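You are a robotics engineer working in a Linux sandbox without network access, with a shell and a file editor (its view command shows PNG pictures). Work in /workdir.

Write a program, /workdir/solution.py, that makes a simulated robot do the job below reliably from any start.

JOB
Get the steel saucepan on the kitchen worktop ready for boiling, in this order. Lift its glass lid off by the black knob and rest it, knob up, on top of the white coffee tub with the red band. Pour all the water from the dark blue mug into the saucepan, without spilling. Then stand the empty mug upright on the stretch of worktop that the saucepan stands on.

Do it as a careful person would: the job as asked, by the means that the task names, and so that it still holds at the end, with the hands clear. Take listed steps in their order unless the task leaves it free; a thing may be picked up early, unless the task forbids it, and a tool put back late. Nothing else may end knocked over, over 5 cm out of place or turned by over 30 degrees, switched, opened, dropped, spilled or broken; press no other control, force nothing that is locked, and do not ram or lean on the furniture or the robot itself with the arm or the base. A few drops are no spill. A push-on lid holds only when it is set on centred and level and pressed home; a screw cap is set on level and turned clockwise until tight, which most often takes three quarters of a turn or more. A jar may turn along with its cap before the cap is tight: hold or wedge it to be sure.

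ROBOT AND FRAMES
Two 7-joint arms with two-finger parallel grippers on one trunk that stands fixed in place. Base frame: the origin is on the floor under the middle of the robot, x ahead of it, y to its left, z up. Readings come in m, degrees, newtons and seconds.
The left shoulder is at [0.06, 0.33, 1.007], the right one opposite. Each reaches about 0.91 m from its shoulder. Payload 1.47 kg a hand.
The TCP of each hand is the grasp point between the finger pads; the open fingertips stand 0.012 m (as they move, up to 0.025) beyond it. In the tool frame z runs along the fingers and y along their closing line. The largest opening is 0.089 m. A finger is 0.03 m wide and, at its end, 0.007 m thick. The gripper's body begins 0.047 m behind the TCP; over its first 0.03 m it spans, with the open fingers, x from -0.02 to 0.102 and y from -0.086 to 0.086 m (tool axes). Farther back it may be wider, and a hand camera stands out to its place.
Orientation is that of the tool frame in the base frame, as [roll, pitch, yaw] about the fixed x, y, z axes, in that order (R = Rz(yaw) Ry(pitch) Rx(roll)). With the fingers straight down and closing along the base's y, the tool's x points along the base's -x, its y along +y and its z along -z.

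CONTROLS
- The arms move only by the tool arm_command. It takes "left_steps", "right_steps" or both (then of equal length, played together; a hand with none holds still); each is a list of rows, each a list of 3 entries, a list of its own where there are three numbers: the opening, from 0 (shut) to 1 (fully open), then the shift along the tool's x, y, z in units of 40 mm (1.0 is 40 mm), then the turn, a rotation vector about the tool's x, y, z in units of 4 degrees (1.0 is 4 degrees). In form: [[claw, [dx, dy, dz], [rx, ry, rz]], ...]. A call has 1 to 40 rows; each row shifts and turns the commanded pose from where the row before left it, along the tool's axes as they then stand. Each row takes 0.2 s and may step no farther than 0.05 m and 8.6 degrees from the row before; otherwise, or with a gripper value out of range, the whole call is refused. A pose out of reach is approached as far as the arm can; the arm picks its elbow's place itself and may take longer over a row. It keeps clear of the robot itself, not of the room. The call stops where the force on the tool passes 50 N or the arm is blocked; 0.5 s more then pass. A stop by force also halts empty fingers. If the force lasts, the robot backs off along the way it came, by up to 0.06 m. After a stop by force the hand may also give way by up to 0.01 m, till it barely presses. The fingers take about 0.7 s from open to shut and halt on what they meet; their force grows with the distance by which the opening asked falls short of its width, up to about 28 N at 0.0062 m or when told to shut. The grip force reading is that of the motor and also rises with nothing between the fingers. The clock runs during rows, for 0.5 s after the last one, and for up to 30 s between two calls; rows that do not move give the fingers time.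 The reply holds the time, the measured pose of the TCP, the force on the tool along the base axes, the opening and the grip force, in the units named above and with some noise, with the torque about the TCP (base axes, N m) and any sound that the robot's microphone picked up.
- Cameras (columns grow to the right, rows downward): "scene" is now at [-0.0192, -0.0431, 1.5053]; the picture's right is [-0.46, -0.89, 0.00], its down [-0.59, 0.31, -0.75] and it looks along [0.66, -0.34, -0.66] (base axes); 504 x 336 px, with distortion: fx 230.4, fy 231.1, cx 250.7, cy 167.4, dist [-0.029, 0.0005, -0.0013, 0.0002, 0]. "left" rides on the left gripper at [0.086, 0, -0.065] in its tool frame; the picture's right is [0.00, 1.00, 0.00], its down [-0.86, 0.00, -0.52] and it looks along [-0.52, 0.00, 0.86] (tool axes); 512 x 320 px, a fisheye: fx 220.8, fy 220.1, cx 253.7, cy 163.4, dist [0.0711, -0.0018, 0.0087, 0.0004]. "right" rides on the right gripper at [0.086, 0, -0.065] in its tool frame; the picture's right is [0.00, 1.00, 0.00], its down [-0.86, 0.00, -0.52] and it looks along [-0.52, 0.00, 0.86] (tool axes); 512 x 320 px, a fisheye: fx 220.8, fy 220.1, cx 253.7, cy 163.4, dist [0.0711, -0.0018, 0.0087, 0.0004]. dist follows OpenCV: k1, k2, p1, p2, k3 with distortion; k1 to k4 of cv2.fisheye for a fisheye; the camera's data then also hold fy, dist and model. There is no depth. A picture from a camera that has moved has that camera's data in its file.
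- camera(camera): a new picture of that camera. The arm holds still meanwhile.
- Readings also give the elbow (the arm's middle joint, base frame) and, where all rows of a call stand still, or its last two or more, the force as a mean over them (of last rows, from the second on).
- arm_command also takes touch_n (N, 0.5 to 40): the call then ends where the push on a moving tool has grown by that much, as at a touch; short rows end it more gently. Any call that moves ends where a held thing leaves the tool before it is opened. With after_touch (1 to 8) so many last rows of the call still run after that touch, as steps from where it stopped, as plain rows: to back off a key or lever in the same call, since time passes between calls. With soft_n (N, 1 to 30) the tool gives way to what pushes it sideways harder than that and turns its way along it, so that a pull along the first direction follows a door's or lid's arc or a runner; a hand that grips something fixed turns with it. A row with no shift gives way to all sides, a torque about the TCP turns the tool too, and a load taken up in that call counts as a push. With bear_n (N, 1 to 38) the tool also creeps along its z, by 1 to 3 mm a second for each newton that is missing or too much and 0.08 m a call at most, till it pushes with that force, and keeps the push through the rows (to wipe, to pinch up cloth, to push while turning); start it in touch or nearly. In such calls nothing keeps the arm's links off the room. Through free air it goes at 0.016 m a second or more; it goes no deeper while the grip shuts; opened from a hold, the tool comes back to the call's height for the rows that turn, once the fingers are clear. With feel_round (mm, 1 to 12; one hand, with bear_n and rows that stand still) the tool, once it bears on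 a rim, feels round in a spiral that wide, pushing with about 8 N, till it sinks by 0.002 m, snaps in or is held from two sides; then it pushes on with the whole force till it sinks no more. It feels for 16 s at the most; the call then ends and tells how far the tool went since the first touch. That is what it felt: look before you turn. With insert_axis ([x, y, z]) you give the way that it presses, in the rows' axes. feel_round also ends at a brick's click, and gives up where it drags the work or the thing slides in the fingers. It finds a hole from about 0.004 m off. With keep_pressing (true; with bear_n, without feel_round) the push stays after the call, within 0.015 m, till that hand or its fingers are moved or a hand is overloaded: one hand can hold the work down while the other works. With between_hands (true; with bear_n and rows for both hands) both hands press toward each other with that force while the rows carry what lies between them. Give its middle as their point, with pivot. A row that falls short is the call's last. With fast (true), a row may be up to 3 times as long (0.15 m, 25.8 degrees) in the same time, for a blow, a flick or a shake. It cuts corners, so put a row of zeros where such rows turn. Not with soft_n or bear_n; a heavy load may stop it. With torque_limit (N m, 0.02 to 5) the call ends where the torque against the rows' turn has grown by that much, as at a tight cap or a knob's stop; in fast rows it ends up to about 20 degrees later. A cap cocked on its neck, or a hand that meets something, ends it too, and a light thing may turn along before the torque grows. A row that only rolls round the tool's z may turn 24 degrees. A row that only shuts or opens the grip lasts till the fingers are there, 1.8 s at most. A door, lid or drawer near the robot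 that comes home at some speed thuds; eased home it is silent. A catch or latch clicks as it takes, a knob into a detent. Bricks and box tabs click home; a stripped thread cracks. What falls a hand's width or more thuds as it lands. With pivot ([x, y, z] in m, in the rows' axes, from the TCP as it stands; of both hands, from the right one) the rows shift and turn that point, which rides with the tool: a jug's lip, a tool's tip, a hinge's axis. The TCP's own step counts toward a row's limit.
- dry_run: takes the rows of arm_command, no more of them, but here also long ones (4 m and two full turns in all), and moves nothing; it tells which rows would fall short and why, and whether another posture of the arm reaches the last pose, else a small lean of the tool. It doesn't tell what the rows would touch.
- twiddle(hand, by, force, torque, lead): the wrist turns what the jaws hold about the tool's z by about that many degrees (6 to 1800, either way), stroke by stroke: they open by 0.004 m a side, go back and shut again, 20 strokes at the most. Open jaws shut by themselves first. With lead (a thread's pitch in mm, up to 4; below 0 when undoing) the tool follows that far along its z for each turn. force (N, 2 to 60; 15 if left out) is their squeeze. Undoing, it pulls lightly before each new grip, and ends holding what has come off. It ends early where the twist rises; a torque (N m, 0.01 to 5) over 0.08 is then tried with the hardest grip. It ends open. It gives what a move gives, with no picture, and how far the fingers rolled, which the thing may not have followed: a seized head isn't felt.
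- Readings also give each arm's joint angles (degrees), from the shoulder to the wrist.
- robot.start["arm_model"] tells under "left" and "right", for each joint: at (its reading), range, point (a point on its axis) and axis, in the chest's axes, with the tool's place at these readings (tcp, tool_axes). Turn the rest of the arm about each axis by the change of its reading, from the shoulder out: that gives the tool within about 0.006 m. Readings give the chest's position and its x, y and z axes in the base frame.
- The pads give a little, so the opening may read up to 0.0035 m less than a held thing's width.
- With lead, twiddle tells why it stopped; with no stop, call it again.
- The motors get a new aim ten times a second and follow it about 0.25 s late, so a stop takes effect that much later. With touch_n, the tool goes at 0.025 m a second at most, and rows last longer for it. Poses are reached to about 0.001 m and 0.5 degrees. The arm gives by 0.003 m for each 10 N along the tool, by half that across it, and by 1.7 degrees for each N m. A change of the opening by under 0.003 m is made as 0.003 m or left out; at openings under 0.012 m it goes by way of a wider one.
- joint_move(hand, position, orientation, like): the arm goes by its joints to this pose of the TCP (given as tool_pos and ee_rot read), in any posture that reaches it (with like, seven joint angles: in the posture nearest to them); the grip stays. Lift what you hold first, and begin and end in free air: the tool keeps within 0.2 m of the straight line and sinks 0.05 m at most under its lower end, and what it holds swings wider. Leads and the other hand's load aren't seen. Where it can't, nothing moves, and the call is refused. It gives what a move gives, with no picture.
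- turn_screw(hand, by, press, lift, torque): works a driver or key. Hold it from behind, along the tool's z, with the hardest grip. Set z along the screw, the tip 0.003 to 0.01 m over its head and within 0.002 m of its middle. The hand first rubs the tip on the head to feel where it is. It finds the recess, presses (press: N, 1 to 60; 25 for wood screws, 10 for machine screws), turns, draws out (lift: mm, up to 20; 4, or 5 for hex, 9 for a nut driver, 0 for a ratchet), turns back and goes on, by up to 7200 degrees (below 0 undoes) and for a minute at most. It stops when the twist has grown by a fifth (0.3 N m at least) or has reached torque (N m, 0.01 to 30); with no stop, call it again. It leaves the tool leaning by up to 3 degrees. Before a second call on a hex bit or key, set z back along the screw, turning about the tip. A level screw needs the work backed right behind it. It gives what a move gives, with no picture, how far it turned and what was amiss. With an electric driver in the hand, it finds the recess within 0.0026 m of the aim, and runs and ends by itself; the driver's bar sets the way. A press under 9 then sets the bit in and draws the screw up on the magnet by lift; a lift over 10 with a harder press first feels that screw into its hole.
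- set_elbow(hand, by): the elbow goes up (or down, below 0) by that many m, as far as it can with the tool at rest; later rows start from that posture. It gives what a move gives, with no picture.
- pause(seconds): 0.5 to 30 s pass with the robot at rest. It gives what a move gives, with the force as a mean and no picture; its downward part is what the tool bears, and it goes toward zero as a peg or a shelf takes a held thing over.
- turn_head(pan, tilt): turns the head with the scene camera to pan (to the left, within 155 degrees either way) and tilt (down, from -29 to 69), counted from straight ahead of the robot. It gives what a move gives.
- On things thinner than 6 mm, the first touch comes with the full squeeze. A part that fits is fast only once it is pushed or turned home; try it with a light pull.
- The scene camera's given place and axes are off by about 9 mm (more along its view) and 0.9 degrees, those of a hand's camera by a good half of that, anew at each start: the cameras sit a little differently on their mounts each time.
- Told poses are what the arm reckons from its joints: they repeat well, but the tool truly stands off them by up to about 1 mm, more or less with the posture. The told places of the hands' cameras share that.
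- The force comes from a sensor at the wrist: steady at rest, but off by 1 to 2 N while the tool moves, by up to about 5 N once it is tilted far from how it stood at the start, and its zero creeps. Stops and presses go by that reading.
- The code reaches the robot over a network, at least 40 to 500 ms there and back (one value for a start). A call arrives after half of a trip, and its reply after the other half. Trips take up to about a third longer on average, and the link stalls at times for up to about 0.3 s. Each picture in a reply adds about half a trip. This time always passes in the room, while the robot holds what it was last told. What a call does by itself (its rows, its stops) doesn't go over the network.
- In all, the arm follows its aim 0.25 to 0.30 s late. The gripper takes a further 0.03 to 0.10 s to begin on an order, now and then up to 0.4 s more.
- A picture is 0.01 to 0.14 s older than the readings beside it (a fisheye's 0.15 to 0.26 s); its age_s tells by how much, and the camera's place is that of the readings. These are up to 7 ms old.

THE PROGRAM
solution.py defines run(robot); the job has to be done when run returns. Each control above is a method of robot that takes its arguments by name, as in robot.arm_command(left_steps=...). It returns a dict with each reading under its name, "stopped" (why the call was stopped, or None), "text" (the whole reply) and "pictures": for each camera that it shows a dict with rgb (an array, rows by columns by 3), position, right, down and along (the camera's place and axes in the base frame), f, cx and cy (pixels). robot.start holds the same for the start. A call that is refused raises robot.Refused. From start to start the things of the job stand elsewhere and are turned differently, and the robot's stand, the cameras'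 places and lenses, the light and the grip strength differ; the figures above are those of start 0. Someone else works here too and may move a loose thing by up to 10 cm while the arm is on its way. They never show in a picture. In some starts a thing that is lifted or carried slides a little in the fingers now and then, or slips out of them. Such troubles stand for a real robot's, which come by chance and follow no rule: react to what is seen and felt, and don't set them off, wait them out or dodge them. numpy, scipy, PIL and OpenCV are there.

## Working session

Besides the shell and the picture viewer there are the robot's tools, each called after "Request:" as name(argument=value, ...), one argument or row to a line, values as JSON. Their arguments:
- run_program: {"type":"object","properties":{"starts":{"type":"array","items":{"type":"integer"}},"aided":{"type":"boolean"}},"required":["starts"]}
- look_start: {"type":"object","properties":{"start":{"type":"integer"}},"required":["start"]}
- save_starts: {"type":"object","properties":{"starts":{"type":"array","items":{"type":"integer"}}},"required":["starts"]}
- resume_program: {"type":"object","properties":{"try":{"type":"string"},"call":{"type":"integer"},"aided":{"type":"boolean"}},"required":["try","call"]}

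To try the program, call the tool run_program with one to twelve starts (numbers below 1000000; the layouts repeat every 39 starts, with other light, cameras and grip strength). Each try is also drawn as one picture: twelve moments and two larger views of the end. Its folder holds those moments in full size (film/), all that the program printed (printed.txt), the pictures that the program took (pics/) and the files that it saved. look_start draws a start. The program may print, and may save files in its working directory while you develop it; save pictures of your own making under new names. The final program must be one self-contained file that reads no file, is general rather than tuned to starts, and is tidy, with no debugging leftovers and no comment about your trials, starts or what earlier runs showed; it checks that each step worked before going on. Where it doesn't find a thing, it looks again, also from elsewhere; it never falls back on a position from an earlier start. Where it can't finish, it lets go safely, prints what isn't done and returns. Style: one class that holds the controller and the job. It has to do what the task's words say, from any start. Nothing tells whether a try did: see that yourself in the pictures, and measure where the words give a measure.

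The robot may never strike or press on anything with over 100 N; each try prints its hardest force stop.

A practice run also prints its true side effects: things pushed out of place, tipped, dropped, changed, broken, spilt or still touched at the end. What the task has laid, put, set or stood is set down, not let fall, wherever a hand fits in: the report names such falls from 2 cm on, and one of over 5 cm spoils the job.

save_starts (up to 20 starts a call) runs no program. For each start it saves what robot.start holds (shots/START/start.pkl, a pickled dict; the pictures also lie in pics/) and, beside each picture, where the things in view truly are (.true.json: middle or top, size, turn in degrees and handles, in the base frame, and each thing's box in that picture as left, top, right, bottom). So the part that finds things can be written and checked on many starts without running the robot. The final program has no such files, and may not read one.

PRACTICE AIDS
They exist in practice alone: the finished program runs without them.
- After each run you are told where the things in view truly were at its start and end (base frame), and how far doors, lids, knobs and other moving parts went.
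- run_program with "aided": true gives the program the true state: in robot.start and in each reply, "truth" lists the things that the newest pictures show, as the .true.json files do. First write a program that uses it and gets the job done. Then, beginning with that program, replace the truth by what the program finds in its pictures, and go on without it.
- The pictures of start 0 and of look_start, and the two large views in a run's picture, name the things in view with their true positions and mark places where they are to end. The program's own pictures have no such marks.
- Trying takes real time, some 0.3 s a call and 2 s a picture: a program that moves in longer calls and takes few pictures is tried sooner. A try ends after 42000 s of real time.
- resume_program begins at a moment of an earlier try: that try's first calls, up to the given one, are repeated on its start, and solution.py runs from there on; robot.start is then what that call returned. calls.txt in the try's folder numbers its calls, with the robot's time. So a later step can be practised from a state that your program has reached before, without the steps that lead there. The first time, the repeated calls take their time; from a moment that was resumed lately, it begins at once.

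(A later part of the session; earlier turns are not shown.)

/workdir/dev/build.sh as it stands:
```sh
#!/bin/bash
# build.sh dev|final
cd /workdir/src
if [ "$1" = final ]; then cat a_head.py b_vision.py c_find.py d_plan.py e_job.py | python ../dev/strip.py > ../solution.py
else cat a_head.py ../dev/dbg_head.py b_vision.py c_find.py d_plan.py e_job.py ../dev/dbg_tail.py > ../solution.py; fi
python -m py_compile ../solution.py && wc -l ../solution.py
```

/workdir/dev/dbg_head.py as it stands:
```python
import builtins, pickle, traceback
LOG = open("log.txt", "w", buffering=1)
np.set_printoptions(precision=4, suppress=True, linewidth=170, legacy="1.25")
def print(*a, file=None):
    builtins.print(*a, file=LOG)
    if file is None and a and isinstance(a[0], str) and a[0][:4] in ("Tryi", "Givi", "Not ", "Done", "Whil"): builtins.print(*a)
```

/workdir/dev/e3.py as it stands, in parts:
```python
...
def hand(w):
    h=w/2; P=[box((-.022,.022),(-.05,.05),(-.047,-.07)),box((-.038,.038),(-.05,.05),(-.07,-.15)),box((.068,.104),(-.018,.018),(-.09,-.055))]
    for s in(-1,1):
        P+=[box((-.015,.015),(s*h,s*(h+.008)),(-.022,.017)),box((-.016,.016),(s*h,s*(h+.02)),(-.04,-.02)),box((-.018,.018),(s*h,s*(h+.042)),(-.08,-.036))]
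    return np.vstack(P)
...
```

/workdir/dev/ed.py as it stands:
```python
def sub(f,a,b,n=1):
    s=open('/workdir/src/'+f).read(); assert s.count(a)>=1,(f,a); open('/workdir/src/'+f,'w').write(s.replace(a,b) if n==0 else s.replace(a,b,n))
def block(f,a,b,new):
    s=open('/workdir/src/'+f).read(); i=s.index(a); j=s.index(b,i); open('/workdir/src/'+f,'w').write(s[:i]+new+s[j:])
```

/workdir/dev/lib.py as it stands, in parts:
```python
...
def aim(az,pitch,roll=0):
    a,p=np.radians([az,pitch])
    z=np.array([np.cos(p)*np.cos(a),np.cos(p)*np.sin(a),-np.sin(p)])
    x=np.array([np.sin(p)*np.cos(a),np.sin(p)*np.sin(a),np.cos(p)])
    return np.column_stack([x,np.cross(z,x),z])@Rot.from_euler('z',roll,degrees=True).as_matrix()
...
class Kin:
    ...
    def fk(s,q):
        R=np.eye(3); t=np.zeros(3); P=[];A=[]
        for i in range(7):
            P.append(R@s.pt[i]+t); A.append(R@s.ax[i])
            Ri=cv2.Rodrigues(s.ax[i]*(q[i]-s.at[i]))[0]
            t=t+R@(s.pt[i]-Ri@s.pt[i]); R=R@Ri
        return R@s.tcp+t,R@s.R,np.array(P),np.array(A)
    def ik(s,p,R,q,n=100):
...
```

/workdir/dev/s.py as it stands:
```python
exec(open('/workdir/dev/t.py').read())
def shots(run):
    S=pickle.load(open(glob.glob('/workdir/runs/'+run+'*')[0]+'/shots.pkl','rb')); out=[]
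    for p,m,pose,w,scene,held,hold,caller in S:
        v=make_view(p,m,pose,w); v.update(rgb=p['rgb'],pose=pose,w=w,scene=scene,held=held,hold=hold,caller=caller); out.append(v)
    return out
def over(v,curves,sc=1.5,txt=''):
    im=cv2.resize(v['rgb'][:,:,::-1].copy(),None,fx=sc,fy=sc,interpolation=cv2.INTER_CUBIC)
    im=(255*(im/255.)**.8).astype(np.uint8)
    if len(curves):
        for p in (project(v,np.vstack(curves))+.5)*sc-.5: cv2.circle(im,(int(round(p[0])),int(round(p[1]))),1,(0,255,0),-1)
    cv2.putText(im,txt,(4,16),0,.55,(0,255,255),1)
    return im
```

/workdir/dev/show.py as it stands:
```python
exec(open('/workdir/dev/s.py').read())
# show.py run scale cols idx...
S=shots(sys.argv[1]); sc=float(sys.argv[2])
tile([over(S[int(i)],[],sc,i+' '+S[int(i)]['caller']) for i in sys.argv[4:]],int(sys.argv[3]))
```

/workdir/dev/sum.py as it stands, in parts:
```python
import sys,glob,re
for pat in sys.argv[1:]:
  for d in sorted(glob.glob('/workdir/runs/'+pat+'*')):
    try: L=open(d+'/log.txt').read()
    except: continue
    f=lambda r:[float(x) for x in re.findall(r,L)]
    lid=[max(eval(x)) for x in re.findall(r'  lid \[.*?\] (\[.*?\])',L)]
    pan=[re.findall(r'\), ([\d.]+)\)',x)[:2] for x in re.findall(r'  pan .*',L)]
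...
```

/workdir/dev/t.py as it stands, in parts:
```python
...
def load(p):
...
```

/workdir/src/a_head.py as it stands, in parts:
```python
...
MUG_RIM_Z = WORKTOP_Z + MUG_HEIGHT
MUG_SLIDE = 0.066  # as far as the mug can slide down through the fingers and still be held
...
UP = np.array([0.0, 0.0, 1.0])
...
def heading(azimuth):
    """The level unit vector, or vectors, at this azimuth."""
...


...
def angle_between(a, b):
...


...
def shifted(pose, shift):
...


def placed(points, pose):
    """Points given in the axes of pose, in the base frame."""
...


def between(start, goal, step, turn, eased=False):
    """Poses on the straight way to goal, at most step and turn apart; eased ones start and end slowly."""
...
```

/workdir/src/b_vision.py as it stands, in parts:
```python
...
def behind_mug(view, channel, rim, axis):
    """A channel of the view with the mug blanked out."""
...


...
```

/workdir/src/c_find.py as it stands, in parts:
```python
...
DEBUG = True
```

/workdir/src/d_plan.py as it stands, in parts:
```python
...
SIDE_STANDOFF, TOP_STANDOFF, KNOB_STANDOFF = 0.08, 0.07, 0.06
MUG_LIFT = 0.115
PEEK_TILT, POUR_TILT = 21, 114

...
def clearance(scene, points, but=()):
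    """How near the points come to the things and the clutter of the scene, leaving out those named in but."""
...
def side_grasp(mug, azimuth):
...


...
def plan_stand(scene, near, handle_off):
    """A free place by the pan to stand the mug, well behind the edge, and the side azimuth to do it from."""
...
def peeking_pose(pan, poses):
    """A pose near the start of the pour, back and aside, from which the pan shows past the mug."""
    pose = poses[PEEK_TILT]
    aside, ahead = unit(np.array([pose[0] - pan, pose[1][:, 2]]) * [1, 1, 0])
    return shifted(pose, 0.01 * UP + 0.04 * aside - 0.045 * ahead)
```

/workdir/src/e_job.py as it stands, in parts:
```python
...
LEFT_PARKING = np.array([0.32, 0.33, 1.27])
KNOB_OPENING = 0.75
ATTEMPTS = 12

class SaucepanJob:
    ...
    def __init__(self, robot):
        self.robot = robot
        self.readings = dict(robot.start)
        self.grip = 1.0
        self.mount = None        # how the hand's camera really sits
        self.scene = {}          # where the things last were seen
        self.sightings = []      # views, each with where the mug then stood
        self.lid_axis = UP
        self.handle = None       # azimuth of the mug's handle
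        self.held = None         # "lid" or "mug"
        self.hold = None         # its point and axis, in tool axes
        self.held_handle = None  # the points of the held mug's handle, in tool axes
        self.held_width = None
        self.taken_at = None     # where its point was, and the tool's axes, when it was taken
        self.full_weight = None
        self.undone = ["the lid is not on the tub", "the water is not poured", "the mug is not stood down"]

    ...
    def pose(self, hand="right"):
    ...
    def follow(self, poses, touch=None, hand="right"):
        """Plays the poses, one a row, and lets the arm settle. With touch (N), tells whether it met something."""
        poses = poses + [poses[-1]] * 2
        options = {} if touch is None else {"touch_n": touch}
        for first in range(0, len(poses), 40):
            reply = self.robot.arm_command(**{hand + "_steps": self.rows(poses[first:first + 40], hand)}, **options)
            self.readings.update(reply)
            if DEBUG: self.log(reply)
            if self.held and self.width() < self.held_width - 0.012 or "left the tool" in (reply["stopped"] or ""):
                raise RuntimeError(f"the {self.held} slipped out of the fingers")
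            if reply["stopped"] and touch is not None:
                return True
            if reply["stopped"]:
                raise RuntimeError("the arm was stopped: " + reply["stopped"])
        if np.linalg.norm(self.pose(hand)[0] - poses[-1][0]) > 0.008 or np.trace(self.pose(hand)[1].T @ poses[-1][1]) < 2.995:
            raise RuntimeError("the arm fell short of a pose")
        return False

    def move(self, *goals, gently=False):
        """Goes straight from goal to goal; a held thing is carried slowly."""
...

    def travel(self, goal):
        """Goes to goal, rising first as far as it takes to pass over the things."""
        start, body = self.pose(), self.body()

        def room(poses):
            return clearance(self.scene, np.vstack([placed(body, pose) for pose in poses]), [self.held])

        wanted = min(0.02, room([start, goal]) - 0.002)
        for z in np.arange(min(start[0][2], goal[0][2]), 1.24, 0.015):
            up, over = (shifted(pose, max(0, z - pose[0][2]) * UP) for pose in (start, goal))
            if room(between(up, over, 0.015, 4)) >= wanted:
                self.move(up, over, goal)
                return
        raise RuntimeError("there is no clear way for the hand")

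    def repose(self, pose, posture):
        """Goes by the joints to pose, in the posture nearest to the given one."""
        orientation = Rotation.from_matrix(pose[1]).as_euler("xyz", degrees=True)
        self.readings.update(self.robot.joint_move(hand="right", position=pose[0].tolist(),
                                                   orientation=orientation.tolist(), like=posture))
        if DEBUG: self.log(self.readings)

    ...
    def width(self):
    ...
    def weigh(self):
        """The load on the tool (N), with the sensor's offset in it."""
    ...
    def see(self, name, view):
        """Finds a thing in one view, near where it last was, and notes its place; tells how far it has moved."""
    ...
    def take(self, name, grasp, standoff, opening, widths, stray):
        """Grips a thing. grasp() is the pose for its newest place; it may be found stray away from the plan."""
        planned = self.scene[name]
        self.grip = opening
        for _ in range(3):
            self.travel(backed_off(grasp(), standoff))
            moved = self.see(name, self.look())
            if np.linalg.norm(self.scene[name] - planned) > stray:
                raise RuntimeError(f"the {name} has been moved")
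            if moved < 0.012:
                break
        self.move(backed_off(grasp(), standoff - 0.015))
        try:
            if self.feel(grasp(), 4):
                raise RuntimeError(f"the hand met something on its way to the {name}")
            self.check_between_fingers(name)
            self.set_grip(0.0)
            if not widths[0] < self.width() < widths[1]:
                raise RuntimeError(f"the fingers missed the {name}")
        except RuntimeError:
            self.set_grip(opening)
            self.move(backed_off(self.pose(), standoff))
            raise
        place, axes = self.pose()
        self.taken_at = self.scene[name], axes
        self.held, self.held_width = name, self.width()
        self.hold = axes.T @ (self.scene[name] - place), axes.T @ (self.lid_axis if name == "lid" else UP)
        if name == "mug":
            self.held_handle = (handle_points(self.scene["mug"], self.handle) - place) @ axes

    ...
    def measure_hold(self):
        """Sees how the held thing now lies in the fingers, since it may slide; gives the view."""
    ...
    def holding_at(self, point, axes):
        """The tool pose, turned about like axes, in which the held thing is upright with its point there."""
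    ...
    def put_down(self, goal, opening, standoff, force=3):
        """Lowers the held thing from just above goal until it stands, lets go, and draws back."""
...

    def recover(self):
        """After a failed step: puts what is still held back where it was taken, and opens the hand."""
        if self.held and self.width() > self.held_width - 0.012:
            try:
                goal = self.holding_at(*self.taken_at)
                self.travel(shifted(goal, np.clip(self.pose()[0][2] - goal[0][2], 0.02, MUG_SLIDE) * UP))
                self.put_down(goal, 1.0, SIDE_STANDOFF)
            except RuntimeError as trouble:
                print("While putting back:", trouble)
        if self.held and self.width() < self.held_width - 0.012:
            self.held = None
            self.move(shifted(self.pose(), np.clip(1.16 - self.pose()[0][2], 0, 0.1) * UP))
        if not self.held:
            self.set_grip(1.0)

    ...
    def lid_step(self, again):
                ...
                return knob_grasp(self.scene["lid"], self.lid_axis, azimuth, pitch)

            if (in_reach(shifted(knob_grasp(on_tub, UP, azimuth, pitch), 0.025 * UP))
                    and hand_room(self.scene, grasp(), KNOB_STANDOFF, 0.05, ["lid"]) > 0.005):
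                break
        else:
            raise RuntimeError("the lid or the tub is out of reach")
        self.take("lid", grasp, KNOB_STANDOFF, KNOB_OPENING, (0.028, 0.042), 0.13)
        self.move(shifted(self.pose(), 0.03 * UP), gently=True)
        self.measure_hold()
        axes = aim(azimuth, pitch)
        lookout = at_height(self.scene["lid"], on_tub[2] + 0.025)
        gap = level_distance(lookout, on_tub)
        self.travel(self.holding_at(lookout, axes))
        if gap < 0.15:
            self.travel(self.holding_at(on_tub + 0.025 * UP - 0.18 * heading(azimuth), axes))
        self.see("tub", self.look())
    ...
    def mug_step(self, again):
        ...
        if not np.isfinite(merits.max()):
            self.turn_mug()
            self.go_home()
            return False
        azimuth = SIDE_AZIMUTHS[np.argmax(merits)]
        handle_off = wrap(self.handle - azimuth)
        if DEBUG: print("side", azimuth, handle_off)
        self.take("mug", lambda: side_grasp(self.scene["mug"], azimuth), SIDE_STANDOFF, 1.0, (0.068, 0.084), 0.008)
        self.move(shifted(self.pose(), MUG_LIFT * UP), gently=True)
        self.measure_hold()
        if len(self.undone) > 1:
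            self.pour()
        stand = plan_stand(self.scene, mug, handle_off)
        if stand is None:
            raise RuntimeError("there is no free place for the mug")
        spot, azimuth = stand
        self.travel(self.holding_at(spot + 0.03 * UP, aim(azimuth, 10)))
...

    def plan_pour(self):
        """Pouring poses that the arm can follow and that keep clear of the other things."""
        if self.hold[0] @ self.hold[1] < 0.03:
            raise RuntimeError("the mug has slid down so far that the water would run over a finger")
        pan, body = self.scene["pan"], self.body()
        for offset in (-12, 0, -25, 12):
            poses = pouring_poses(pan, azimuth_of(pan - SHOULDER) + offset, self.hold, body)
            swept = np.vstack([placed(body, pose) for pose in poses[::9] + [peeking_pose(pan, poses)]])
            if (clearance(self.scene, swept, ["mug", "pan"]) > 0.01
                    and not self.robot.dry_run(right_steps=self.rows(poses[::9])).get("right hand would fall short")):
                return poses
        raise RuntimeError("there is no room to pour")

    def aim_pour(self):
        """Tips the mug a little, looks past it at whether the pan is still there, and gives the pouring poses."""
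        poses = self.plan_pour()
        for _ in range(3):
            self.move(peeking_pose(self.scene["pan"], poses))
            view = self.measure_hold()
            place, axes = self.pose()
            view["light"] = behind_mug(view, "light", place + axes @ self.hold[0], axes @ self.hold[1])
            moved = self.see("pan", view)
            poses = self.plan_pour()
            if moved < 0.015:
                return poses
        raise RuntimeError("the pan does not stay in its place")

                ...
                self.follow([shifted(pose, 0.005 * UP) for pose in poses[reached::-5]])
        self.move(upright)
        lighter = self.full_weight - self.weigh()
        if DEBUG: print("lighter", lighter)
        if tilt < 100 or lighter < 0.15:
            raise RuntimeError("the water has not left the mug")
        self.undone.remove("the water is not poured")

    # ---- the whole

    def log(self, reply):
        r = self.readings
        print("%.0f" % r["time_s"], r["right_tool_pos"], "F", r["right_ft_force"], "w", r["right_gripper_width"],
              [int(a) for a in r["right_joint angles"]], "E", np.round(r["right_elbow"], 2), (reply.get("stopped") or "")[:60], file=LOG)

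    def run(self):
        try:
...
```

```bash
cd /workdir && cat dev/lib.py | sed -n 1,200p | grep -n -A45 'class Kin'; cat > dev/k2.py <<'E'
exec(open('/workdir/dev/t.py').read())
sys.path.insert(0,'/workdir/dev')
import lib
st=pickle.load(open('/workdir/shots/16/start.pkl','rb')); K=lib.Kin(st,'right')
rng=np.random.default_rng(0)
def info(q):
    p,R,P,A=K.fk(q); S,E,W=P[1],P[3],P[5]
    n=(W-S)/np.linalg.norm(W-S); up=np.array([0,0,1.])-n*n[2]; up/=np.linalg.norm(up); right=np.cross(n,up)
    e=E-S; return E,np.degrees(np.arctan2(e@right,e@up))
pan=np.array([0.509,-0.311,0.993])
for az in (-45,-20,0):
    p=pan+0.13*heading(az+90); p[2]=0.99; R=aim(az,10); sols=[]
    for i in range(150):
        q,e=K.ik(p,R,rng.uniform(K.lim[:,0],K.lim[:,1]))
        if e<1e-3:
            E,s=info(q)
            if E[2]>1.05: sols.append((round(s),np.degrees(q).round().astype(int).tolist(),E.round(2)))
    print('az',az,p)
    seen_=set()
    for s in sorted(sols,key=lambda s:s[0]):
        k=(s[0]//20,s[1][5]>0)
        if k not in seen_: seen_.add(k); print('  ',s)
E
python dev/k2.py
```

```text
48:class Kin:
49-    def __init__(s,start,hand):
50-        m=start['arm_model'][hand]; s.at=np.radians(m['at']); s.lim=np.radians(m['range'])
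51-        C=np.array(start['chest axes']).T; o=np.array(start['chest position'])
52-        s.pt=np.array(m['point'])@C.T+o; s.ax=np.array(m['axis'])@C.T; s.ax/=np.linalg.norm(s.ax,axis=1)[:,None]
53-        s.tcp=C@np.array(m['tcp'])+o; s.R=C@np.array(m['tool_axes']).T
54-    def fk(s,q):
55-        R=np.eye(3); t=np.zeros(3); P=[];A=[]
56-        for i in range(7):
57-            P.append(R@s.pt[i]+t); A.append(R@s.ax[i])
58-            Ri=cv2.Rodrigues(s.ax[i]*(q[i]-s.at[i]))[0]
59-            t=t+R@(s.pt[i]-Ri@s.pt[i]); R=R@Ri
60-        return R@s.tcp+t,R@s.R,np.array(P),np.array(A)
61-    def ik(s,p,R,q,n=100):
62-        q=np.array(q,float)
63-        for _ in range(n):
64-            pp,RR,P,A=s.fk(q)
65-            e=np.r_[p-pp,0.3*cv2.Rodrigues(R@RR.T)[0].ravel()]
66-            if np.linalg.norm(e)<1e-4: break
67-            J=np.vstack([np.cross(A,pp-P).T,0.3*A.T])
68-            dq=J.T@np.linalg.solve(J@J.T+1e-4*np.eye(6),e)
69-            q=np.clip(q+dq*min(1,0.3/np.abs(dq).max()),s.lim[:,0],s.lim[:,1])
70-        return q,np.linalg.norm(e)
71-class Ctl:
72-    def __init__(s,robot):
73-        s.r=robot; s.last=dict(robot.start); s.grip={'left':1.,'right':1.}
74-    def take(s,rep,tag=''):
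75-        s.last.update({k:v for k,v in rep.items()}); L=s.last
76-        if not tag.startswith('cam'): print(tag,L['time_s'],L['right_tool_pos'],'F',L['right_ft_force'],'T',L['right_wrist_torque'],'w',L['right_gripper_width'],L['right_grip_force'],[int(x) for x in L['right_joint angles']],(rep.get('stopped') or '')[:70],{k:v for k,v in rep.items() if 'sound' in k or 'hear' in k} or '')
77-        return rep
78-    def pose(s,h): return np.array(s.last[h+'_tool_pos']),rpy2R(s.last[h+'_ee_rot'])
79-    def rows(s,h,poses,step=0.04,turn=7,grip=None):
80-        p,R=s.pose(h); out=[]
81-        g=s.grip[h] if grip is None else grip
82-        for p1,R1 in poses:
83-            p1=np.array(p1,float); rv=Rot.from_matrix(R.T@R1).as_rotvec(); d=p1-p
84-            n=max(1,int(np.ceil(max(np.linalg.norm(d)/step,np.degrees(np.linalg.norm(rv))/turn))))
85-            for i in range(n):
86-                out.append([g,list(R.T@d/n/0.04),list(np.degrees(rv)/n/4)]); R=R@Rot.from_rotvec(rv/n).as_matrix()
87-            p=p1
88-        return json.loads(json.dumps(out))
89-    def go(s,h,poses,step=0.04,turn=7,grip=None,**kw):
90-        rows=s.rows(h,poses,step,turn,grip)
91-        if grip is not None: s.grip[h]=grip
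92-        for i in range(0,len(rows),40):
93-            rep=s.take(s.r.arm_command(**{h+'_steps':rows[i:i+40]},**kw),'go')
az -45 [ 0.6009 -0.2191  0.99  ]
   (-81, [-74, -81, 91, 129, 5, 22, 82], array([ 0.03, -0.04,  1.05]))
   (-80, [106, 80, -89, 130, 2, 22, 84], array([ 0.03, -0.04,  1.06]))
   (-76, [-95, -78, 97, 90, 175, -41, -91], array([ 0.14, -0.05,  1.06]))
   (-40, [75, 56, -50, 95, 125, -52, -53], array([ 0.17, -0.09,  1.14]))
   (-27, [94, 29, -67, 123, -74, 54, 132], array([ 0.1 , -0.17,  1.25]))
   (-12, [-107, -18, 139, 123, -84, 66, 135], array([ 0.13, -0.22,  1.27]))
   (-3, [-137, -42, 175, 99, 94, -76, -40], array([ 0.23, -0.17,  1.19]))
   (0, [39, 42, 1, 99, 92, -79, -40], array([ 0.24, -0.18,  1.19]))
   (1, [-149, -14, -175, 123, -91, 77, 135], array([ 0.16, -0.26,  1.28]))
   (21, [-18, 24, 59, 123, -101, 93, 134], array([ 0.21, -0.33,  1.26]))
   (23, [15, 47, 32, 98, 77, -95, -42], array([ 0.29, -0.24,  1.17]))
   (46, [-32, 46, 81, 124, -117, 113, 128], array([ 0.27, -0.4 ,  1.21]))
   (69, [146, -67, -90, 127, -136, 130, 117], array([ 0.31, -0.44,  1.12]))
   (83, [-34, 82, 94, 128, -153, 138, 105], array([ 0.33, -0.45,  1.05]))
az -20 [ 0.5535 -0.1888  0.99  ]
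   (-86, [114, 84, -104, 144, -66, -17, 140], array([-0.01, -0.04,  1.05]))
   (-79, [-63, -78, 83, 151, -28, -13, 104], array([-0.03, -0.05,  1.07]))
   (-65, [-62, -62, 79, 138, -103, 4, 167], array([-0.01, -0.08,  1.15]))
   (-41, [-76, -47, 116, 138, 78, -37, -4], array([ 0.05, -0.1 ,  1.19]))
   (-22, [-94, -32, 136, 137, 75, -53, -12], array([ 0.11, -0.15,  1.24]))
   (-20, [84, 31, -42, 136, 75, -55, -13], array([ 0.12, -0.15,  1.24]))
   (-6, [-22, -7, 55, 143, -111, 55, 144], array([ 0.07, -0.29,  1.3 ]))
   (0, [-151, 4, -175, 143, -112, 59, 143], array([ 0.09, -0.31,  1.3 ]))
   (1, [41, 24, 3, 134, 69, -72, -21], array([ 0.18, -0.22,  1.25]))
   (21, [-175, -32, -138, 132, 61, -88, -30], array([ 0.24, -0.28,  1.24]))
   (39, [121, -39, -80, 147, -127, 91, 127], array([ 0.2 , -0.45,  1.24]))
   (69, [-54, 68, 98, 150, -144, 111, 111], array([ 0.26, -0.52,  1.12]))
   (83, [-52, 83, 97, 151, -157, 118, 99], array([ 0.28, -0.53,  1.05]))
az 0 [ 0.509 -0.181  0.99 ]
   (-81, [-50, -81, 88, 148, 163, 18, -81], array([-0.08, -0.07,  1.05]))
   (-71, [-50, -70, 85, 147, 175, 16, -104], array([-0.08, -0.09,  1.11]))
   (-58, [-64, -58, 92, 165, 9, -48, 57], array([-0.  , -0.08,  1.16]))
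   (-39, [112, 39, -78, 163, 27, -53, 31], array([ 0.03, -0.13,  1.23]))
   (-36, [-37, -38, 65, 151, -149, 25, -170], array([-0.04, -0.19,  1.25]))
   (-14, [-9, -22, 37, 154, -141, 36, 165], array([-0.  , -0.29,  1.29]))
   (-11, [-98, -16, 136, 159, 39, -66, 3], array([ 0.11, -0.22,  1.28]))
   (1, [-146, -12, -175, 158, 41, -73, -8], array([ 0.15, -0.26,  1.28]))
   (2, [-146, 18, 173, 156, -139, 46, 152], array([ 0.03, -0.36,  1.3 ]))
   (27, [157, -29, -115, 154, 40, -87, -28], array([ 0.23, -0.35,  1.25]))
   (35, [89, -39, -61, 160, -142, 66, 128], array([ 0.1 , -0.5 ,  1.25]))
   (41, [-30, 42, 75, 153, 36, -95, -40], array([ 0.27, -0.39,  1.21]))
   (61, [-80, 63, 106, 162, -150, 79, 110], array([ 0.16, -0.57,  1.15]))
```

```bash
cd /workdir && python - <<'E'
exec(open('/workdir/dev/ed.py').read())
sub('d_plan.py','MUG_LIFT = 0.115\n','HOVER, MUG_LIFT = 0.03, 0.125\n')
sub('d_plan.py','0.01 * UP + 0.04 * aside','0.025 * UP + 0.04 * aside')
sub('d_plan.py','''    return poses



def peeking''','''    return poses


def peeking''')
sub('e_job.py','KNOB_OPENING = 0.75\n','OVER_PAN_Z = side_grasp((MUG_RIM_Z + MUG_LIFT) * UP, 0)[0][2]\nKNOB_OPENING = 0.75\n')
sub('e_job.py','''        self.taken_at = None     # where its point was, and the tool's axes, when it was taken
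        self.full_weight = None
''','''        self.rest = None         # where its point, and with what tool axes, it can be put down
        self.full_weight = -np.inf
''')
sub('e_job.py','self.taken_at = self.scene[name], axes','self.rest = self.scene[name], axes')
block('e_job.py','    def travel(self, goal):','    def repose(','''    def travel(self, goal, lowest=0.0):
        """Goes to goal, rising first as far as it takes to pass over the things, and at least to lowest."""
        start, body = self.pose(), self.body()

        def room(poses):
            return clearance(self.scene, np.vstack([placed(body, pose) for pose in poses]), [self.held])

        wanted = min(0.02, room([start, goal]) - 0.002)
        lowest = max(lowest, min(start[0][2], goal[0][2]))
        for z in [lowest, *np.arange(lowest + 0.015, 1.24, 0.015)]:
            up, over = (shifted(pose, max(0, z - pose[0][2]) * UP) for pose in (start, goal))
            if room(between(up, over, 0.015, 4)) >= wanted:
                self.move(up, over, goal)
                return
        raise RuntimeError("there is no clear way for the hand")

''')
block('e_job.py','    def recover(self):','        if self.held and self.width() < self.held_width','''    def recover(self):
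        """After a failed step: puts what is still held down where it is safe, and opens the hand."""
        if self.held and self.width() > self.held_width - 0.012:
            try:
                self.move(shifted(self.pose(), 0.02 * UP), gently=True)
                with contextlib.suppress(RuntimeError):
                    self.measure_hold()
                goal = self.holding_at(*self.rest)
                self.travel(shifted(goal, np.clip(self.pose()[0][2] - goal[0][2], 0.02, MUG_SLIDE) * UP))
                self.put_down(goal, 1.0, SIDE_STANDOFF)
            except RuntimeError as trouble:
                print("While putting back:", trouble)
''')
sub('e_job.py','self.move(shifted(self.pose(), 0.03 * UP), gently=True)','self.move(shifted(self.pose(), HOVER * UP), gently=True)')
block('e_job.py','''        self.move(shifted(self.pose(), MUG_LIFT * UP), gently=True)''','    def plan_pour(self):','''        self.move(shifted(self.pose(), HOVER * UP), gently=True)
        self.measure_hold()
        self.hover_by_pan(handle_off)
        if len(self.undone) > 1:
            poses = self.plan_pour()
            self.full_weight = max(self.full_weight, self.weigh())
            self.pour(self.aim_pour(poses))
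            self.hover_by_pan(handle_off, OVER_PAN_Z)
            lighter = self.full_weight - self.weigh()
            if DEBUG: print("lighter", lighter, self.full_weight)
            if lighter < 0.15:
                raise RuntimeError("the mug has not grown lighter")
            self.undone.remove("the water is not poured")
        goal = self.holding_at(*self.rest)
        self.move(shifted(goal, 0.012 * UP), gently=True)
        self.put_down(goal, 1.0, SIDE_STANDOFF)
        return False

    def hover_by_pan(self, handle_off, lowest=0.0):
        """Brings the mug over a free place by the pan, so low that it would land still held if it slid."""
        stand = plan_stand(self.scene, self.rest[0], handle_off)
        if stand is None:
            raise RuntimeError("there is no free place for the mug")
        spot, axes = stand[0], aim(stand[1], 10)
        self.travel(self.holding_at(spot + HOVER * UP, axes), lowest)
        self.rest = spot, axes
        self.measure_hold()

''')
block('e_job.py','    def aim_pour(self):','    # ---- the whole','''    def aim_pour(self, poses):
        """Tips the mug a little, looks past it at whether the pan is still there, and renews the pouring poses."""
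        for _ in range(3):
            self.travel(peeking_pose(self.scene["pan"], poses), OVER_PAN_Z)
            view = self.measure_hold()
            place, axes = self.pose()
            view["light"] = behind_mug(view, "light", place + axes @ self.hold[0], axes @ self.hold[1])
            moved = self.see("pan", view)
            poses = self.plan_pour()
            if moved < 0.015:
                return poses
        raise RuntimeError("the pan does not stay in its place")

    def pour(self, poses):
        """Empties the held mug into the pan in one even turn, brisk enough that no water runs down its side."""
        self.move(poses[PEEK_TILT])
        try:
            self.follow(poses[PEEK_TILT + 3::3])
            self.robot.pause(seconds=2)
            self.measure_hold()
            if angle_between(self.pose()[1] @ self.hold[1], UP) < 100:
                raise RuntimeError("the mug has not tipped far enough")
        finally:
            if self.width() > self.held_width - 0.012:
                reached = np.argmax([np.trace(self.pose()[1].T @ axes) for _, axes in poses])
                self.follow([shifted(pose, 0.005 * UP) for pose in poses[reached::-5]])

''')
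E
grep -n 'taken_at' src/*; dev/build.sh dev; grep -B12 -A8 'Trying again' runs/025_start64/log.txt | cut -c1-150 | grep -v '^  '
```

```text
1195 ../solution.py
82 [0.6613, -0.1094, 1.0733] F [-1.1, -0.2, -5.2] w 0.0788 [-19, 10, 51, 118, -117, 49, 127] E [ 0.15 -0.32  1.29] 
LOOK 9 measure_hold t=82
hold [30.4122  0.7329 -3.9898] 1.5072818239662003
91 [0.5358, -0.3894, 1.093] F [-1.3, -0.3, -5.3] w 0.0792 [0, -29, -7, 146, -158, 20, 156] E [-0.04 -0.34  1.29] 
weight 5.5
96 [0.4798, -0.4246, 1.0896] F [-1.2, -0.3, -5.5] w 0.0792 [-3, -40, -10, 154, -160, 16, 133] E [-0.09 -0.33  1.26] 
LOOK 10 measure_hold t=96
hold [17.2142  1.4434 19.3609] 24.158705835132928
see pan [ 0.5398 -0.3481  0.993 ]
Trying again: the mug has slid down so far that the water would run over a finger
106 [0.6503, -0.1075, 1.0531] F [-1.3, -0.5, -5.3] w 0.0792 [12, 11, 22, 124, -129, 64, 142] E [ 0.16 -0.29  1.28] 
108 [0.6492, -0.1079, 1.0547] F [-1.2, -0.5, -5.3] w 0.0792 [12, 10, 22, 124, -130, 64, 142] E [ 0.16 -0.29  1.28] 
111 [0.6495, -0.1068, 0.9917] F [-1.1, -0.8, -4.5] w 0.0792 [14, 19, 21, 125, -133, 72, 147] E [ 0.19 -0.28  1.27] stopped in row 15 (right hand): the
116 [0.5702, -0.0921, 0.992] F [-1.2, -0.6, -1.1] w 0.0888 [18, 11, 26, 136, -125, 78, 148] E [ 0.15 -0.28  1.28] 
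122 [0.5103, -0.0594, 1.24] F [-0.2, -0.2, -0.1] w 0.0888 [23, -2, 16, 83, -22, 79, 50] E [ 0.09 -0.3   1.3 ] 
124 [0.6331, -0.1022, 1.18] F [-0.7, 0.2, -0.2] w 0.0888 [18, 8, 12, 83, -28, 64, 52] E [ 0.15 -0.29  1.29] 
LOOK 11 look_down_on_mug t=124
```

```bash
cd /workdir && python - <<'E'
exec(open('/workdir/dev/ed.py').read())
sub('e_job.py','''        if self.hold[0] @ self.hold[1] < 0.03:
            raise RuntimeError("the mug has slid down so far that the water would run over a finger")
''','''        rim, axis = self.hold
        if rim @ axis < 0.03 or rim[2] - (rim @ axis) * axis[2] > 0.015:
            raise RuntimeError("the mug has slid too far in the fingers to pour from it")
''')
E
dev/build.sh dev
```

```text
1196 ../solution.py
```

Request:
run_program(
  starts=[51,73,44,48,64,76,77],
)

```text
start 51: the program ran to its end; ended at 131 s after 60 calls; force stops 0; side effects: none; picture: runs/026_start51/film.png
truly, at the start (base frame, m): saucepan lid middle [0.545, -0.346, 1.008], turned -135.0 degrees; coffee tub middle [0.788, -0.272, 1.004], turned -135.0 degrees; mug middle [0.641, -0.154, 0.959], turned -53.0 degrees; saucepan middle [0.495, -0.396, 0.951], turned -135.0 degrees; left kitchen worktop top [0.75, -0.407, 0.91], turned -135.0 degrees; striped dish towel middle [0.629, -0.432, 1.379], its own corners [[0.62, -0.416, 1.164], [0.622, -0.473, 1.18], [0.559, -0.415, 1.581], [0.679, -0.41, 1.492]], 14% lying open
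truly, at the end (base frame, m): saucepan lid middle [0.79, -0.271, 1.126], turned -135.0 degrees; coffee tub middle [0.788, -0.272, 1.004], turned -135.0 degrees; mug middle [0.639, -0.226, 0.959], turned -66.0 degrees; saucepan middle [0.495, -0.396, 0.951], turned -135.0 degrees; left kitchen worktop top [0.75, -0.407, 0.91], turned -135.0 degrees; lid middle [0.788, -0.272, 1.096], turned -135.0 degrees; striped dish towel middle [0.629, -0.432, 1.379], its own corners [[0.62, -0.416, 1.164], [0.622, -0.473, 1.18], [0.559, -0.415, 1.581], [0.679, -0.41, 1.492]], 14% lying open; plastic cup middle [0.813, -0.049, 0.965], turned -135.0 degrees
Done.

start 73: the program ran to its end; ended at 215 s after 97 calls; force stops 0; side effects: none; picture: runs/026_start73/film.png
truly, at the start (base frame, m): saucepan lid middle [0.509, -0.311, 1.008], turned -135.0 degrees; coffee tub middle [0.776, -0.198, 1.004], turned -135.0 degrees; mug middle [0.652, -0.079, 0.959], turned 166.0 degrees; saucepan middle [0.459, -0.361, 0.951], turned -135.0 degrees; left kitchen worktop top [0.715, -0.371, 0.91], turned -135.0 degrees; striped dish towel middle [0.593, -0.397, 1.379], its own corners [[0.585, -0.381, 1.164], [0.586, -0.437, 1.18], [0.524, -0.379, 1.581], [0.644, -0.375, 1.492]], 14% lying open
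truly, at the end (base frame, m): saucepan lid middle [0.777, -0.197, 1.126], turned -135.0 degrees; coffee tub middle [0.776, -0.199, 1.004], turned -136.0 degrees; mug middle [0.596, -0.181, 0.959], turned -65.0 degrees; saucepan middle [0.459, -0.361, 0.951], turned -135.0 degrees; left kitchen worktop top [0.715, -0.371, 0.91], turned -135.0 degrees; lid middle [0.776, -0.199, 1.096], turned -136.0 degrees; striped dish towel middle [0.593, -0.397, 1.379], its own corners [[0.585, -0.381, 1.164], [0.586, -0.437, 1.18], [0.524, -0.379, 1.581], [0.644, -0.375, 1.492]], 14% lying open; plastic cup middle [0.778, -0.014, 0.965], turned -135.0 degrees
Trying again: the mug has slid too far in the fingers to pour from it
Done.

start 44: the program ran to its end; ended at 135 s after 61 calls; force stops 0; side effects: none; picture: runs/026_start44/film.png
truly, at the start (base frame, m): saucepan lid middle [0.545, -0.276, 1.008], turned -135.0 degrees; coffee tub middle [0.788, -0.201, 1.004], turned -135.0 degrees; mug middle [0.688, -0.075, 0.959], turned -3.0 degrees; saucepan middle [0.495, -0.326, 0.951], turned -135.0 degrees; left kitchen worktop top [0.75, -0.336, 0.91], turned -135.0 degrees; striped dish towel middle [0.629, -0.361, 1.379], its own corners [[0.62, -0.345, 1.164], [0.622, -0.402, 1.18], [0.559, -0.344, 1.581], [0.679, -0.34, 1.492]], 14% lying open; lid middle [0.788, -0.201, 1.096], turned -135.0 degrees
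truly, at the end (base frame, m): saucepan lid middle [0.79, -0.2, 1.126], turned -131.0 degrees; coffee tub middle [0.788, -0.201, 1.004], turned -135.0 degrees; mug middle [0.641, -0.158, 0.959], turned -50.0 degrees; saucepan middle [0.495, -0.326, 0.951], turned -135.0 degrees; left kitchen worktop top [0.75, -0.336, 0.91], turned -135.0 degrees; lid middle [0.788, -0.201, 1.096], turned -135.0 degrees; striped dish towel middle [0.629, -0.361, 1.379], its own corners [[0.62, -0.345, 1.164], [0.622, -0.402, 1.18], [0.559, -0.344, 1.581], [0.679, -0.34, 1.492]], 14% lying open; plastic cup middle [0.813, 0.021, 0.965], turned -135.0 degrees
Done.

start 48: the program ran to its end; ended at 184 s after 94 calls; force stops 0; side effects: none; picture: runs/026_start48/film.png
truly, at the start (base frame, m): saucepan lid middle [0.509, -0.311, 1.008], turned -135.0 degrees; coffee tub middle [0.753, -0.237, 1.004], turned -135.0 degrees; mug middle [0.645, -0.088, 0.959], turned -29.0 degrees; saucepan middle [0.459, -0.361, 0.951], turned -135.0 degrees; left kitchen worktop top [0.715, -0.372, 0.91], turned -135.0 degrees; striped dish towel middle [0.593, -0.397, 1.379], its own corners [[0.585, -0.381, 1.164], [0.586, -0.437, 1.18], [0.524, -0.379, 1.581], [0.643, -0.375, 1.492]], 14% lying open
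truly, at the end (base frame, m): saucepan lid middle [0.756, -0.234, 1.126], turned -135.0 degrees; coffee tub middle [0.753, -0.237, 1.004], turned -136.0 degrees; mug middle [0.597, -0.185, 0.959], turned -66.0 degrees; saucepan middle [0.459, -0.361, 0.951], turned -135.0 degrees; left kitchen worktop top [0.715, -0.372, 0.91], turned -135.0 degrees; lid middle [0.753, -0.237, 1.096], turned -136.0 degrees; striped dish towel middle [0.593, -0.397, 1.379], its own corners [[0.585, -0.381, 1.164], [0.586, -0.437, 1.18], [0.524, -0.379, 1.581], [0.643, -0.375, 1.492]], 14% lying open; plastic cup middle [0.778, -0.014, 0.965], turned -135.0 degrees
Trying again: the lid slipped out of the fingers
Trying again: the lid slipped out of the fingers
Done.

start 64: the program ran to its end; ended at 142 s after 60 calls; force stops 0; side effects: none; picture: runs/026_start64/film.png
truly, at the start (base frame, m): saucepan lid middle [0.545, -0.346, 1.008], turned -135.0 degrees; coffee tub middle [0.803, -0.258, 1.004], turned -52.0 degrees; mug middle [0.683, -0.116, 0.959], turned -13.0 degrees; saucepan middle [0.495, -0.396, 0.951], turned -135.0 degrees; left kitchen worktop top [0.75, -0.407, 0.91], turned -135.0 degrees
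truly, at the end (base frame, m): saucepan lid middle [0.802, -0.256, 1.126], turned -135.0 degrees; coffee tub middle [0.802, -0.259, 1.004], turned -53.0 degrees; mug middle [0.641, -0.224, 0.959], turned -40.0 degrees; saucepan middle [0.495, -0.396, 0.951], turned -135.0 degrees; left kitchen worktop top [0.75, -0.407, 0.91], turned -135.0 degrees; lid middle [0.802, -0.259, 1.096], turned -53.0 degrees; plastic cup middle [0.813, -0.049, 0.965], turned -135.0 degrees; striped dish towel middle [0.629, -0.432, 1.379], its own corners [[0.62, -0.416, 1.164], [0.622, -0.473, 1.18], [0.559, -0.415, 1.581], [0.679, -0.41, 1.492]], 14% lying open
Done.

start 76: the program ran to its end; ended at 249 s after 129 calls; force stops 0; side effects: none; picture: runs/026_start76/film.png
truly, at the start (base frame, m): saucepan lid middle [0.509, -0.311, 1.008], turned -135.0 degrees; coffee tub middle [0.753, -0.237, 1.004], turned -135.0 degrees; mug middle [0.593, -0.173, 0.959], turned 138.0 degrees; saucepan middle [0.459, -0.361, 0.951], turned -135.0 degrees; left kitchen worktop top [0.715, -0.371, 0.91], turned -135.0 degrees; striped dish towel middle [0.593, -0.397, 1.379], its own corners [[0.585, -0.381, 1.164], [0.586, -0.437, 1.18], [0.524, -0.379, 1.581], [0.644, -0.375, 1.492]], 14% lying open
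truly, at the end (base frame, m): saucepan lid middle [0.753, -0.234, 1.126], turned -132.0 degrees; coffee tub middle [0.753, -0.237, 1.004], turned -136.0 degrees; mug middle [0.589, -0.187, 0.959], turned -63.0 degrees; saucepan middle [0.459, -0.361, 0.951], turned -135.0 degrees; left kitchen worktop top [0.715, -0.371, 0.91], turned -135.0 degrees; lid middle [0.753, -0.237, 1.096], turned -136.0 degrees; striped dish towel middle [0.593, -0.397, 1.379], its own corners [[0.585, -0.381, 1.164], [0.586, -0.437, 1.18], [0.524, -0.379, 1.581], [0.644, -0.375, 1.492]], 14% lying open; plastic cup middle [0.778, -0.014, 0.965], turned -135.0 degrees
truly, parts that move: left kitchen cupboard door turns from 0 (shut) to 94 (open) degrees: 0 at the start, 0 to 0 on the way, 0 at the end
Trying again: the lid slipped out of the fingers
Trying again: the lid slipped out of the fingers
Trying again: the mug is not to be made out in the hand
Done.

start 77: the program ran to its end; ended at 146 s after 60 calls; force stops 0; side effects: none; picture: runs/026_start77/film.png
truly, at the start (base frame, m): saucepan lid middle [0.544, -0.347, 1.008], turned -135.0 degrees; coffee tub middle [0.788, -0.272, 1.004], turned -135.0 degrees; mug middle [0.671, -0.15, 0.959], turned -39.0 degrees; saucepan middle [0.494, -0.397, 0.951], turned -135.0 degrees; left kitchen worktop top [0.75, -0.407, 0.91], turned -135.0 degrees; striped dish towel middle [0.629, -0.432, 1.379], its own corners [[0.62, -0.416, 1.164], [0.622, -0.473, 1.18], [0.559, -0.415, 1.581], [0.679, -0.41, 1.492]], 14% lying open
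truly, at the end (base frame, m): saucepan lid middle [0.788, -0.271, 1.126], turned -135.0 degrees; coffee tub middle [0.788, -0.273, 1.004], turned -136.0 degrees; mug middle [0.636, -0.226, 0.959], turned -65.0 degrees; saucepan middle [0.494, -0.396, 0.951], turned -135.0 degrees; left kitchen worktop top [0.75, -0.407, 0.91], turned -135.0 degrees; lid middle [0.788, -0.273, 1.096], turned -136.0 degrees; striped dish towel middle [0.629, -0.432, 1.379], its own corners [[0.62, -0.416, 1.164], [0.622, -0.473, 1.18], [0.559, -0.415, 1.581], [0.679, -0.41, 1.492]], 14% lying open; plastic cup middle [0.813, -0.049, 0.965], turned -135.0 degrees
truly, parts that move: left kitchen cupboard door turns from 0 (shut) to 94 (open) degrees: 0 at the start, 0 to 0 on the way, 0 at the end
Done.
```

```bash
cd /workdir && python dev/sum.py 026; grep -h lighter runs/026*/log.txt | tr '\n' ';'; echo; grep -B14 -A14 'not to be made out' runs/026_start76/log.txt | cut -c1-150 | grep -v '^  mug\|^  pan'; echo; grep -B10 -A8 'slid too far' runs/026_start73/log.txt | cut -c1-150 | grep -v '^  mug\|^  pan'
```

```text
026_start44 lid 0.76 tub 0.59/0.64 hm 0.98 pan 0.89/0.61 0.94/0.54 lighter [1.4] [-2, -4, 48, 48, 46, 40, 41] Ez 0.98 ['-10.0 6.0'] []
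026_start48 lid 0.78 tub 0.59/0.63 hm 0.85 pan 0.85/0.7 0.96/0.59 lighter [1.5] [-3, -3, -2, 48, 47, 47, 47, 42] Ez 1.06 ['-10.0 -18.0'] []
026_start51 lid 0.81 tub 0.56/0.65 hm 0.90 pan 0.91/0.7 0.94/0.65 lighter [0.9] [-2, -1, 48, 48, 48, 48, 48] Ez 1.15 ['-30.0 -22.0'] []
026_start64 lid 0.77 tub 0.50/0.63 hm 0.88 pan 0.86/0.66 0.98/0.71 lighter [1.6] [-3, -3, 49, 49, 39, 34, 29] Ez 1.15 ['-10.0 -4.0'] []
026_start73 lid 0.76 tub 0.46/0.62 hm 0.86 pan 0.77/0.73 0.77/0.62 0.87/0.65 lighter [1.5] [-1, -1, 48, 15, -1, 47, 47, 45, 45, 45] Ez 1.12 ['-60.0 -30.0', '-45.0 -21.0'] ['-50.0, 55.0']
026_start76 lid 0.76 tub 0.53/0.66 hm 0.56 pan 0.83/0.57 0.87/0.54 0.88/0.55 lighter [1.3] [-1, -1, -2, 26, 48, 48, 48, 48, 48] Ez 1.15 ['-55.0 -21.0', '-60.0 -20.0'] ['-80.0, 60.0']
026_start77 lid 0.78 tub 0.58/0.67 hm 0.98 pan 0.92/0.57 0.83/0.59 lighter [1.6] [-2, -2, 50, 50, 50, 50, 50] Ez 1.15 ['-15.0 -23.0'] []
lighter 1.4 4.0;lighter 1.4999999999999998 2.3;lighter 0.9000000000000004 4.7;lighter 1.6 5.2;lighter 1.5000000000000004 4.9;lighter 1.2999999999999998 2.4;lighter 1.6000000000000005 6.9;
see pan [ 0.5101 -0.3016  0.993 ]
side -55.0 -21.0
155 [0.5403, -0.0368, 0.9598] F [-2.0, -2.4, 1.1] w 0.0887 [32, 44, 34, 88, -85, 115, 134] E [ 0.24 -0.18  1.19] 
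LOOK 21 take t=155
see mug [ 0.59   -0.1106  1.0068]
157 [0.5493, -0.0522, 0.959] F [-2.1, -2.0, 1.2] w 0.0887 [30, 42, 34, 90, -85, 114, 134] E [ 0.24 -0.19  1.19] 
161 [0.5868, -0.1056, 0.9578] F [-2.1, -2.3, 1.3] w 0.0887 [22, 39, 33, 96, -88, 107, 135] E [ 0.25 -0.22  1.21] 
LOOK 22 check_between_fingers t=161
  held mug [ 0.001   0.0005  0.0007 -0.0027  0.0099] 1.0
164 [0.5868, -0.1061, 0.9883] F [-2.2, -2.2, -3.1] w 0.0792 [21, 35, 34, 96, -87, 107, 131] E [ 0.24 -0.22  1.22] 
LOOK 23 measure_hold t=164
  held mug [-0.0226  0.0025 -0.033  -0.2734  0.0388] 0.5555555555555556
Trying again: the mug is not to be made out in the hand
167 [0.5873, -0.1058, 1.0085] F [-2.1, -2.3, -3.0] w 0.0792 [21, 33, 34, 96, -87, 107, 129] E [ 0.23 -0.23  1.23] 
LOOK 24 measure_hold t=167
  held mug [-0.0005  0.0006 -0.0232 -0.0564  0.0082] 0.9032258064516129
hold [26.4219  0.809   1.8578] 3.245653913018022
169 [0.5874, -0.1056, 1.008] F [-2.2, -2.3, -3.0] w 0.0792 [23, 35, 33, 96, -89, 109, 130] E [ 0.24 -0.22  1.22] 
171 [0.5869, -0.1057, 0.9817] F [-2.5, -2.0, -1.4] w 0.0792 [23, 37, 32, 96, -89, 109, 133] E [ 0.24 -0.22  1.21] stopped in row 7 (right hand): the f
175 [0.5413, -0.0414, 0.9821] F [-2.2, -2.2, 1.4] w 0.0887 [33, 42, 33, 89, -86, 117, 133] E [ 0.24 -0.18  1.19] 
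180 [0.5107, -0.059, 1.24] F [-0.3, -1.0, 0.9] w 0.0887 [3, -2, 35, 83, -21, 78, 50] E [ 0.09 -0.3   1.3 ] 
182 [0.5552, -0.1019, 1.1803] F [-0.3, -1.4, 1.0] w 0.0887 [0, -5, 31, 98, -24, 63, 54] E [ 0.07 -0.3   1.3 ] 
LOOK 25 look_down_on_mug t=182
see mug [ 0.5896 -0.1076  1.0075]
see pan [ 0.5101 -0.3016  0.993 ]

LOOK 11 check_between_fingers t=112
  held mug [-0.0003  0.0001 -0.0006  0.0066 -0.0048] 0.94
117 [0.6275, -0.0715, 0.989] F [-0.2, -0.6, -5.2] w 0.0792 [34, 47, 21, 73, -84, 108, 123] E [ 0.25 -0.17  1.17] 
LOOK 12 measure_hold t=117
  held mug [-0.0004 -0.0002 -0.0006  0.0059 -0.004 ] 1.0
hold [48.4842 -0.2719 -1.1431] 0.3284331089437963
122 [0.5838, -0.1614, 0.9916] F [0.9, 2.1, 3.5] w 0.0799 [21, 15, 22, 121, -92, 82, 135] E [ 0.17 -0.27  1.28] 
LOOK 13 measure_hold t=122
  held mug [ 0.0021 -0.0004 -0.034  -0.0852  0.0112] 0.8571428571428571
hold [14.6298 -0.5546  2.6646] 4.770086303060456
Trying again: the mug has slid too far in the fingers to pour from it
124 [0.5845, -0.1618, 1.0094] F [0.0, -0.3, -5.2] w 0.0799 [20, 13, 22, 121, -91, 81, 132] E [ 0.16 -0.27  1.28] 
LOOK 14 measure_hold t=124
  held mug [ 0.0045  0.0005 -0.0153  0.0739 -0.0003] 1.0
hold [-1.0251 -0.1802 -0.4233] 0.7450226438561983
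127 [0.5904, -0.1676, 1.0294] F [-0.1, -0.2, -5.3] w 0.0799 [20, 11, 22, 120, -91, 80, 130] E [ 0.15 -0.28  1.28] 
129 [0.591, -0.1672, 1.0083] F [0.3, -0.3, -3.7] w 0.0799 [20, 13, 21, 121, -92, 81, 132] E [ 0.16 -0.27  1.28] stopped in row 7 (right hand): the for
134 [0.529, -0.1162, 1.0085] F [0.0, -0.4, -1.0] w 0.0889 [27, 13, 26, 122, -85, 89, 133] E [ 0.15 -0.26  1.28] 
139 [0.511, -0.0598, 1.2406] F [0.0, -0.1, -0.5] w 0.0889 [23, -2, 16, 83, -22, 79, 50] E [ 0.09 -0.3   1.3 ] 
```

```bash
cd /workdir && python dev/show.py 026_start76 1.2 3 22 23 24
```

```text
(no output)
```

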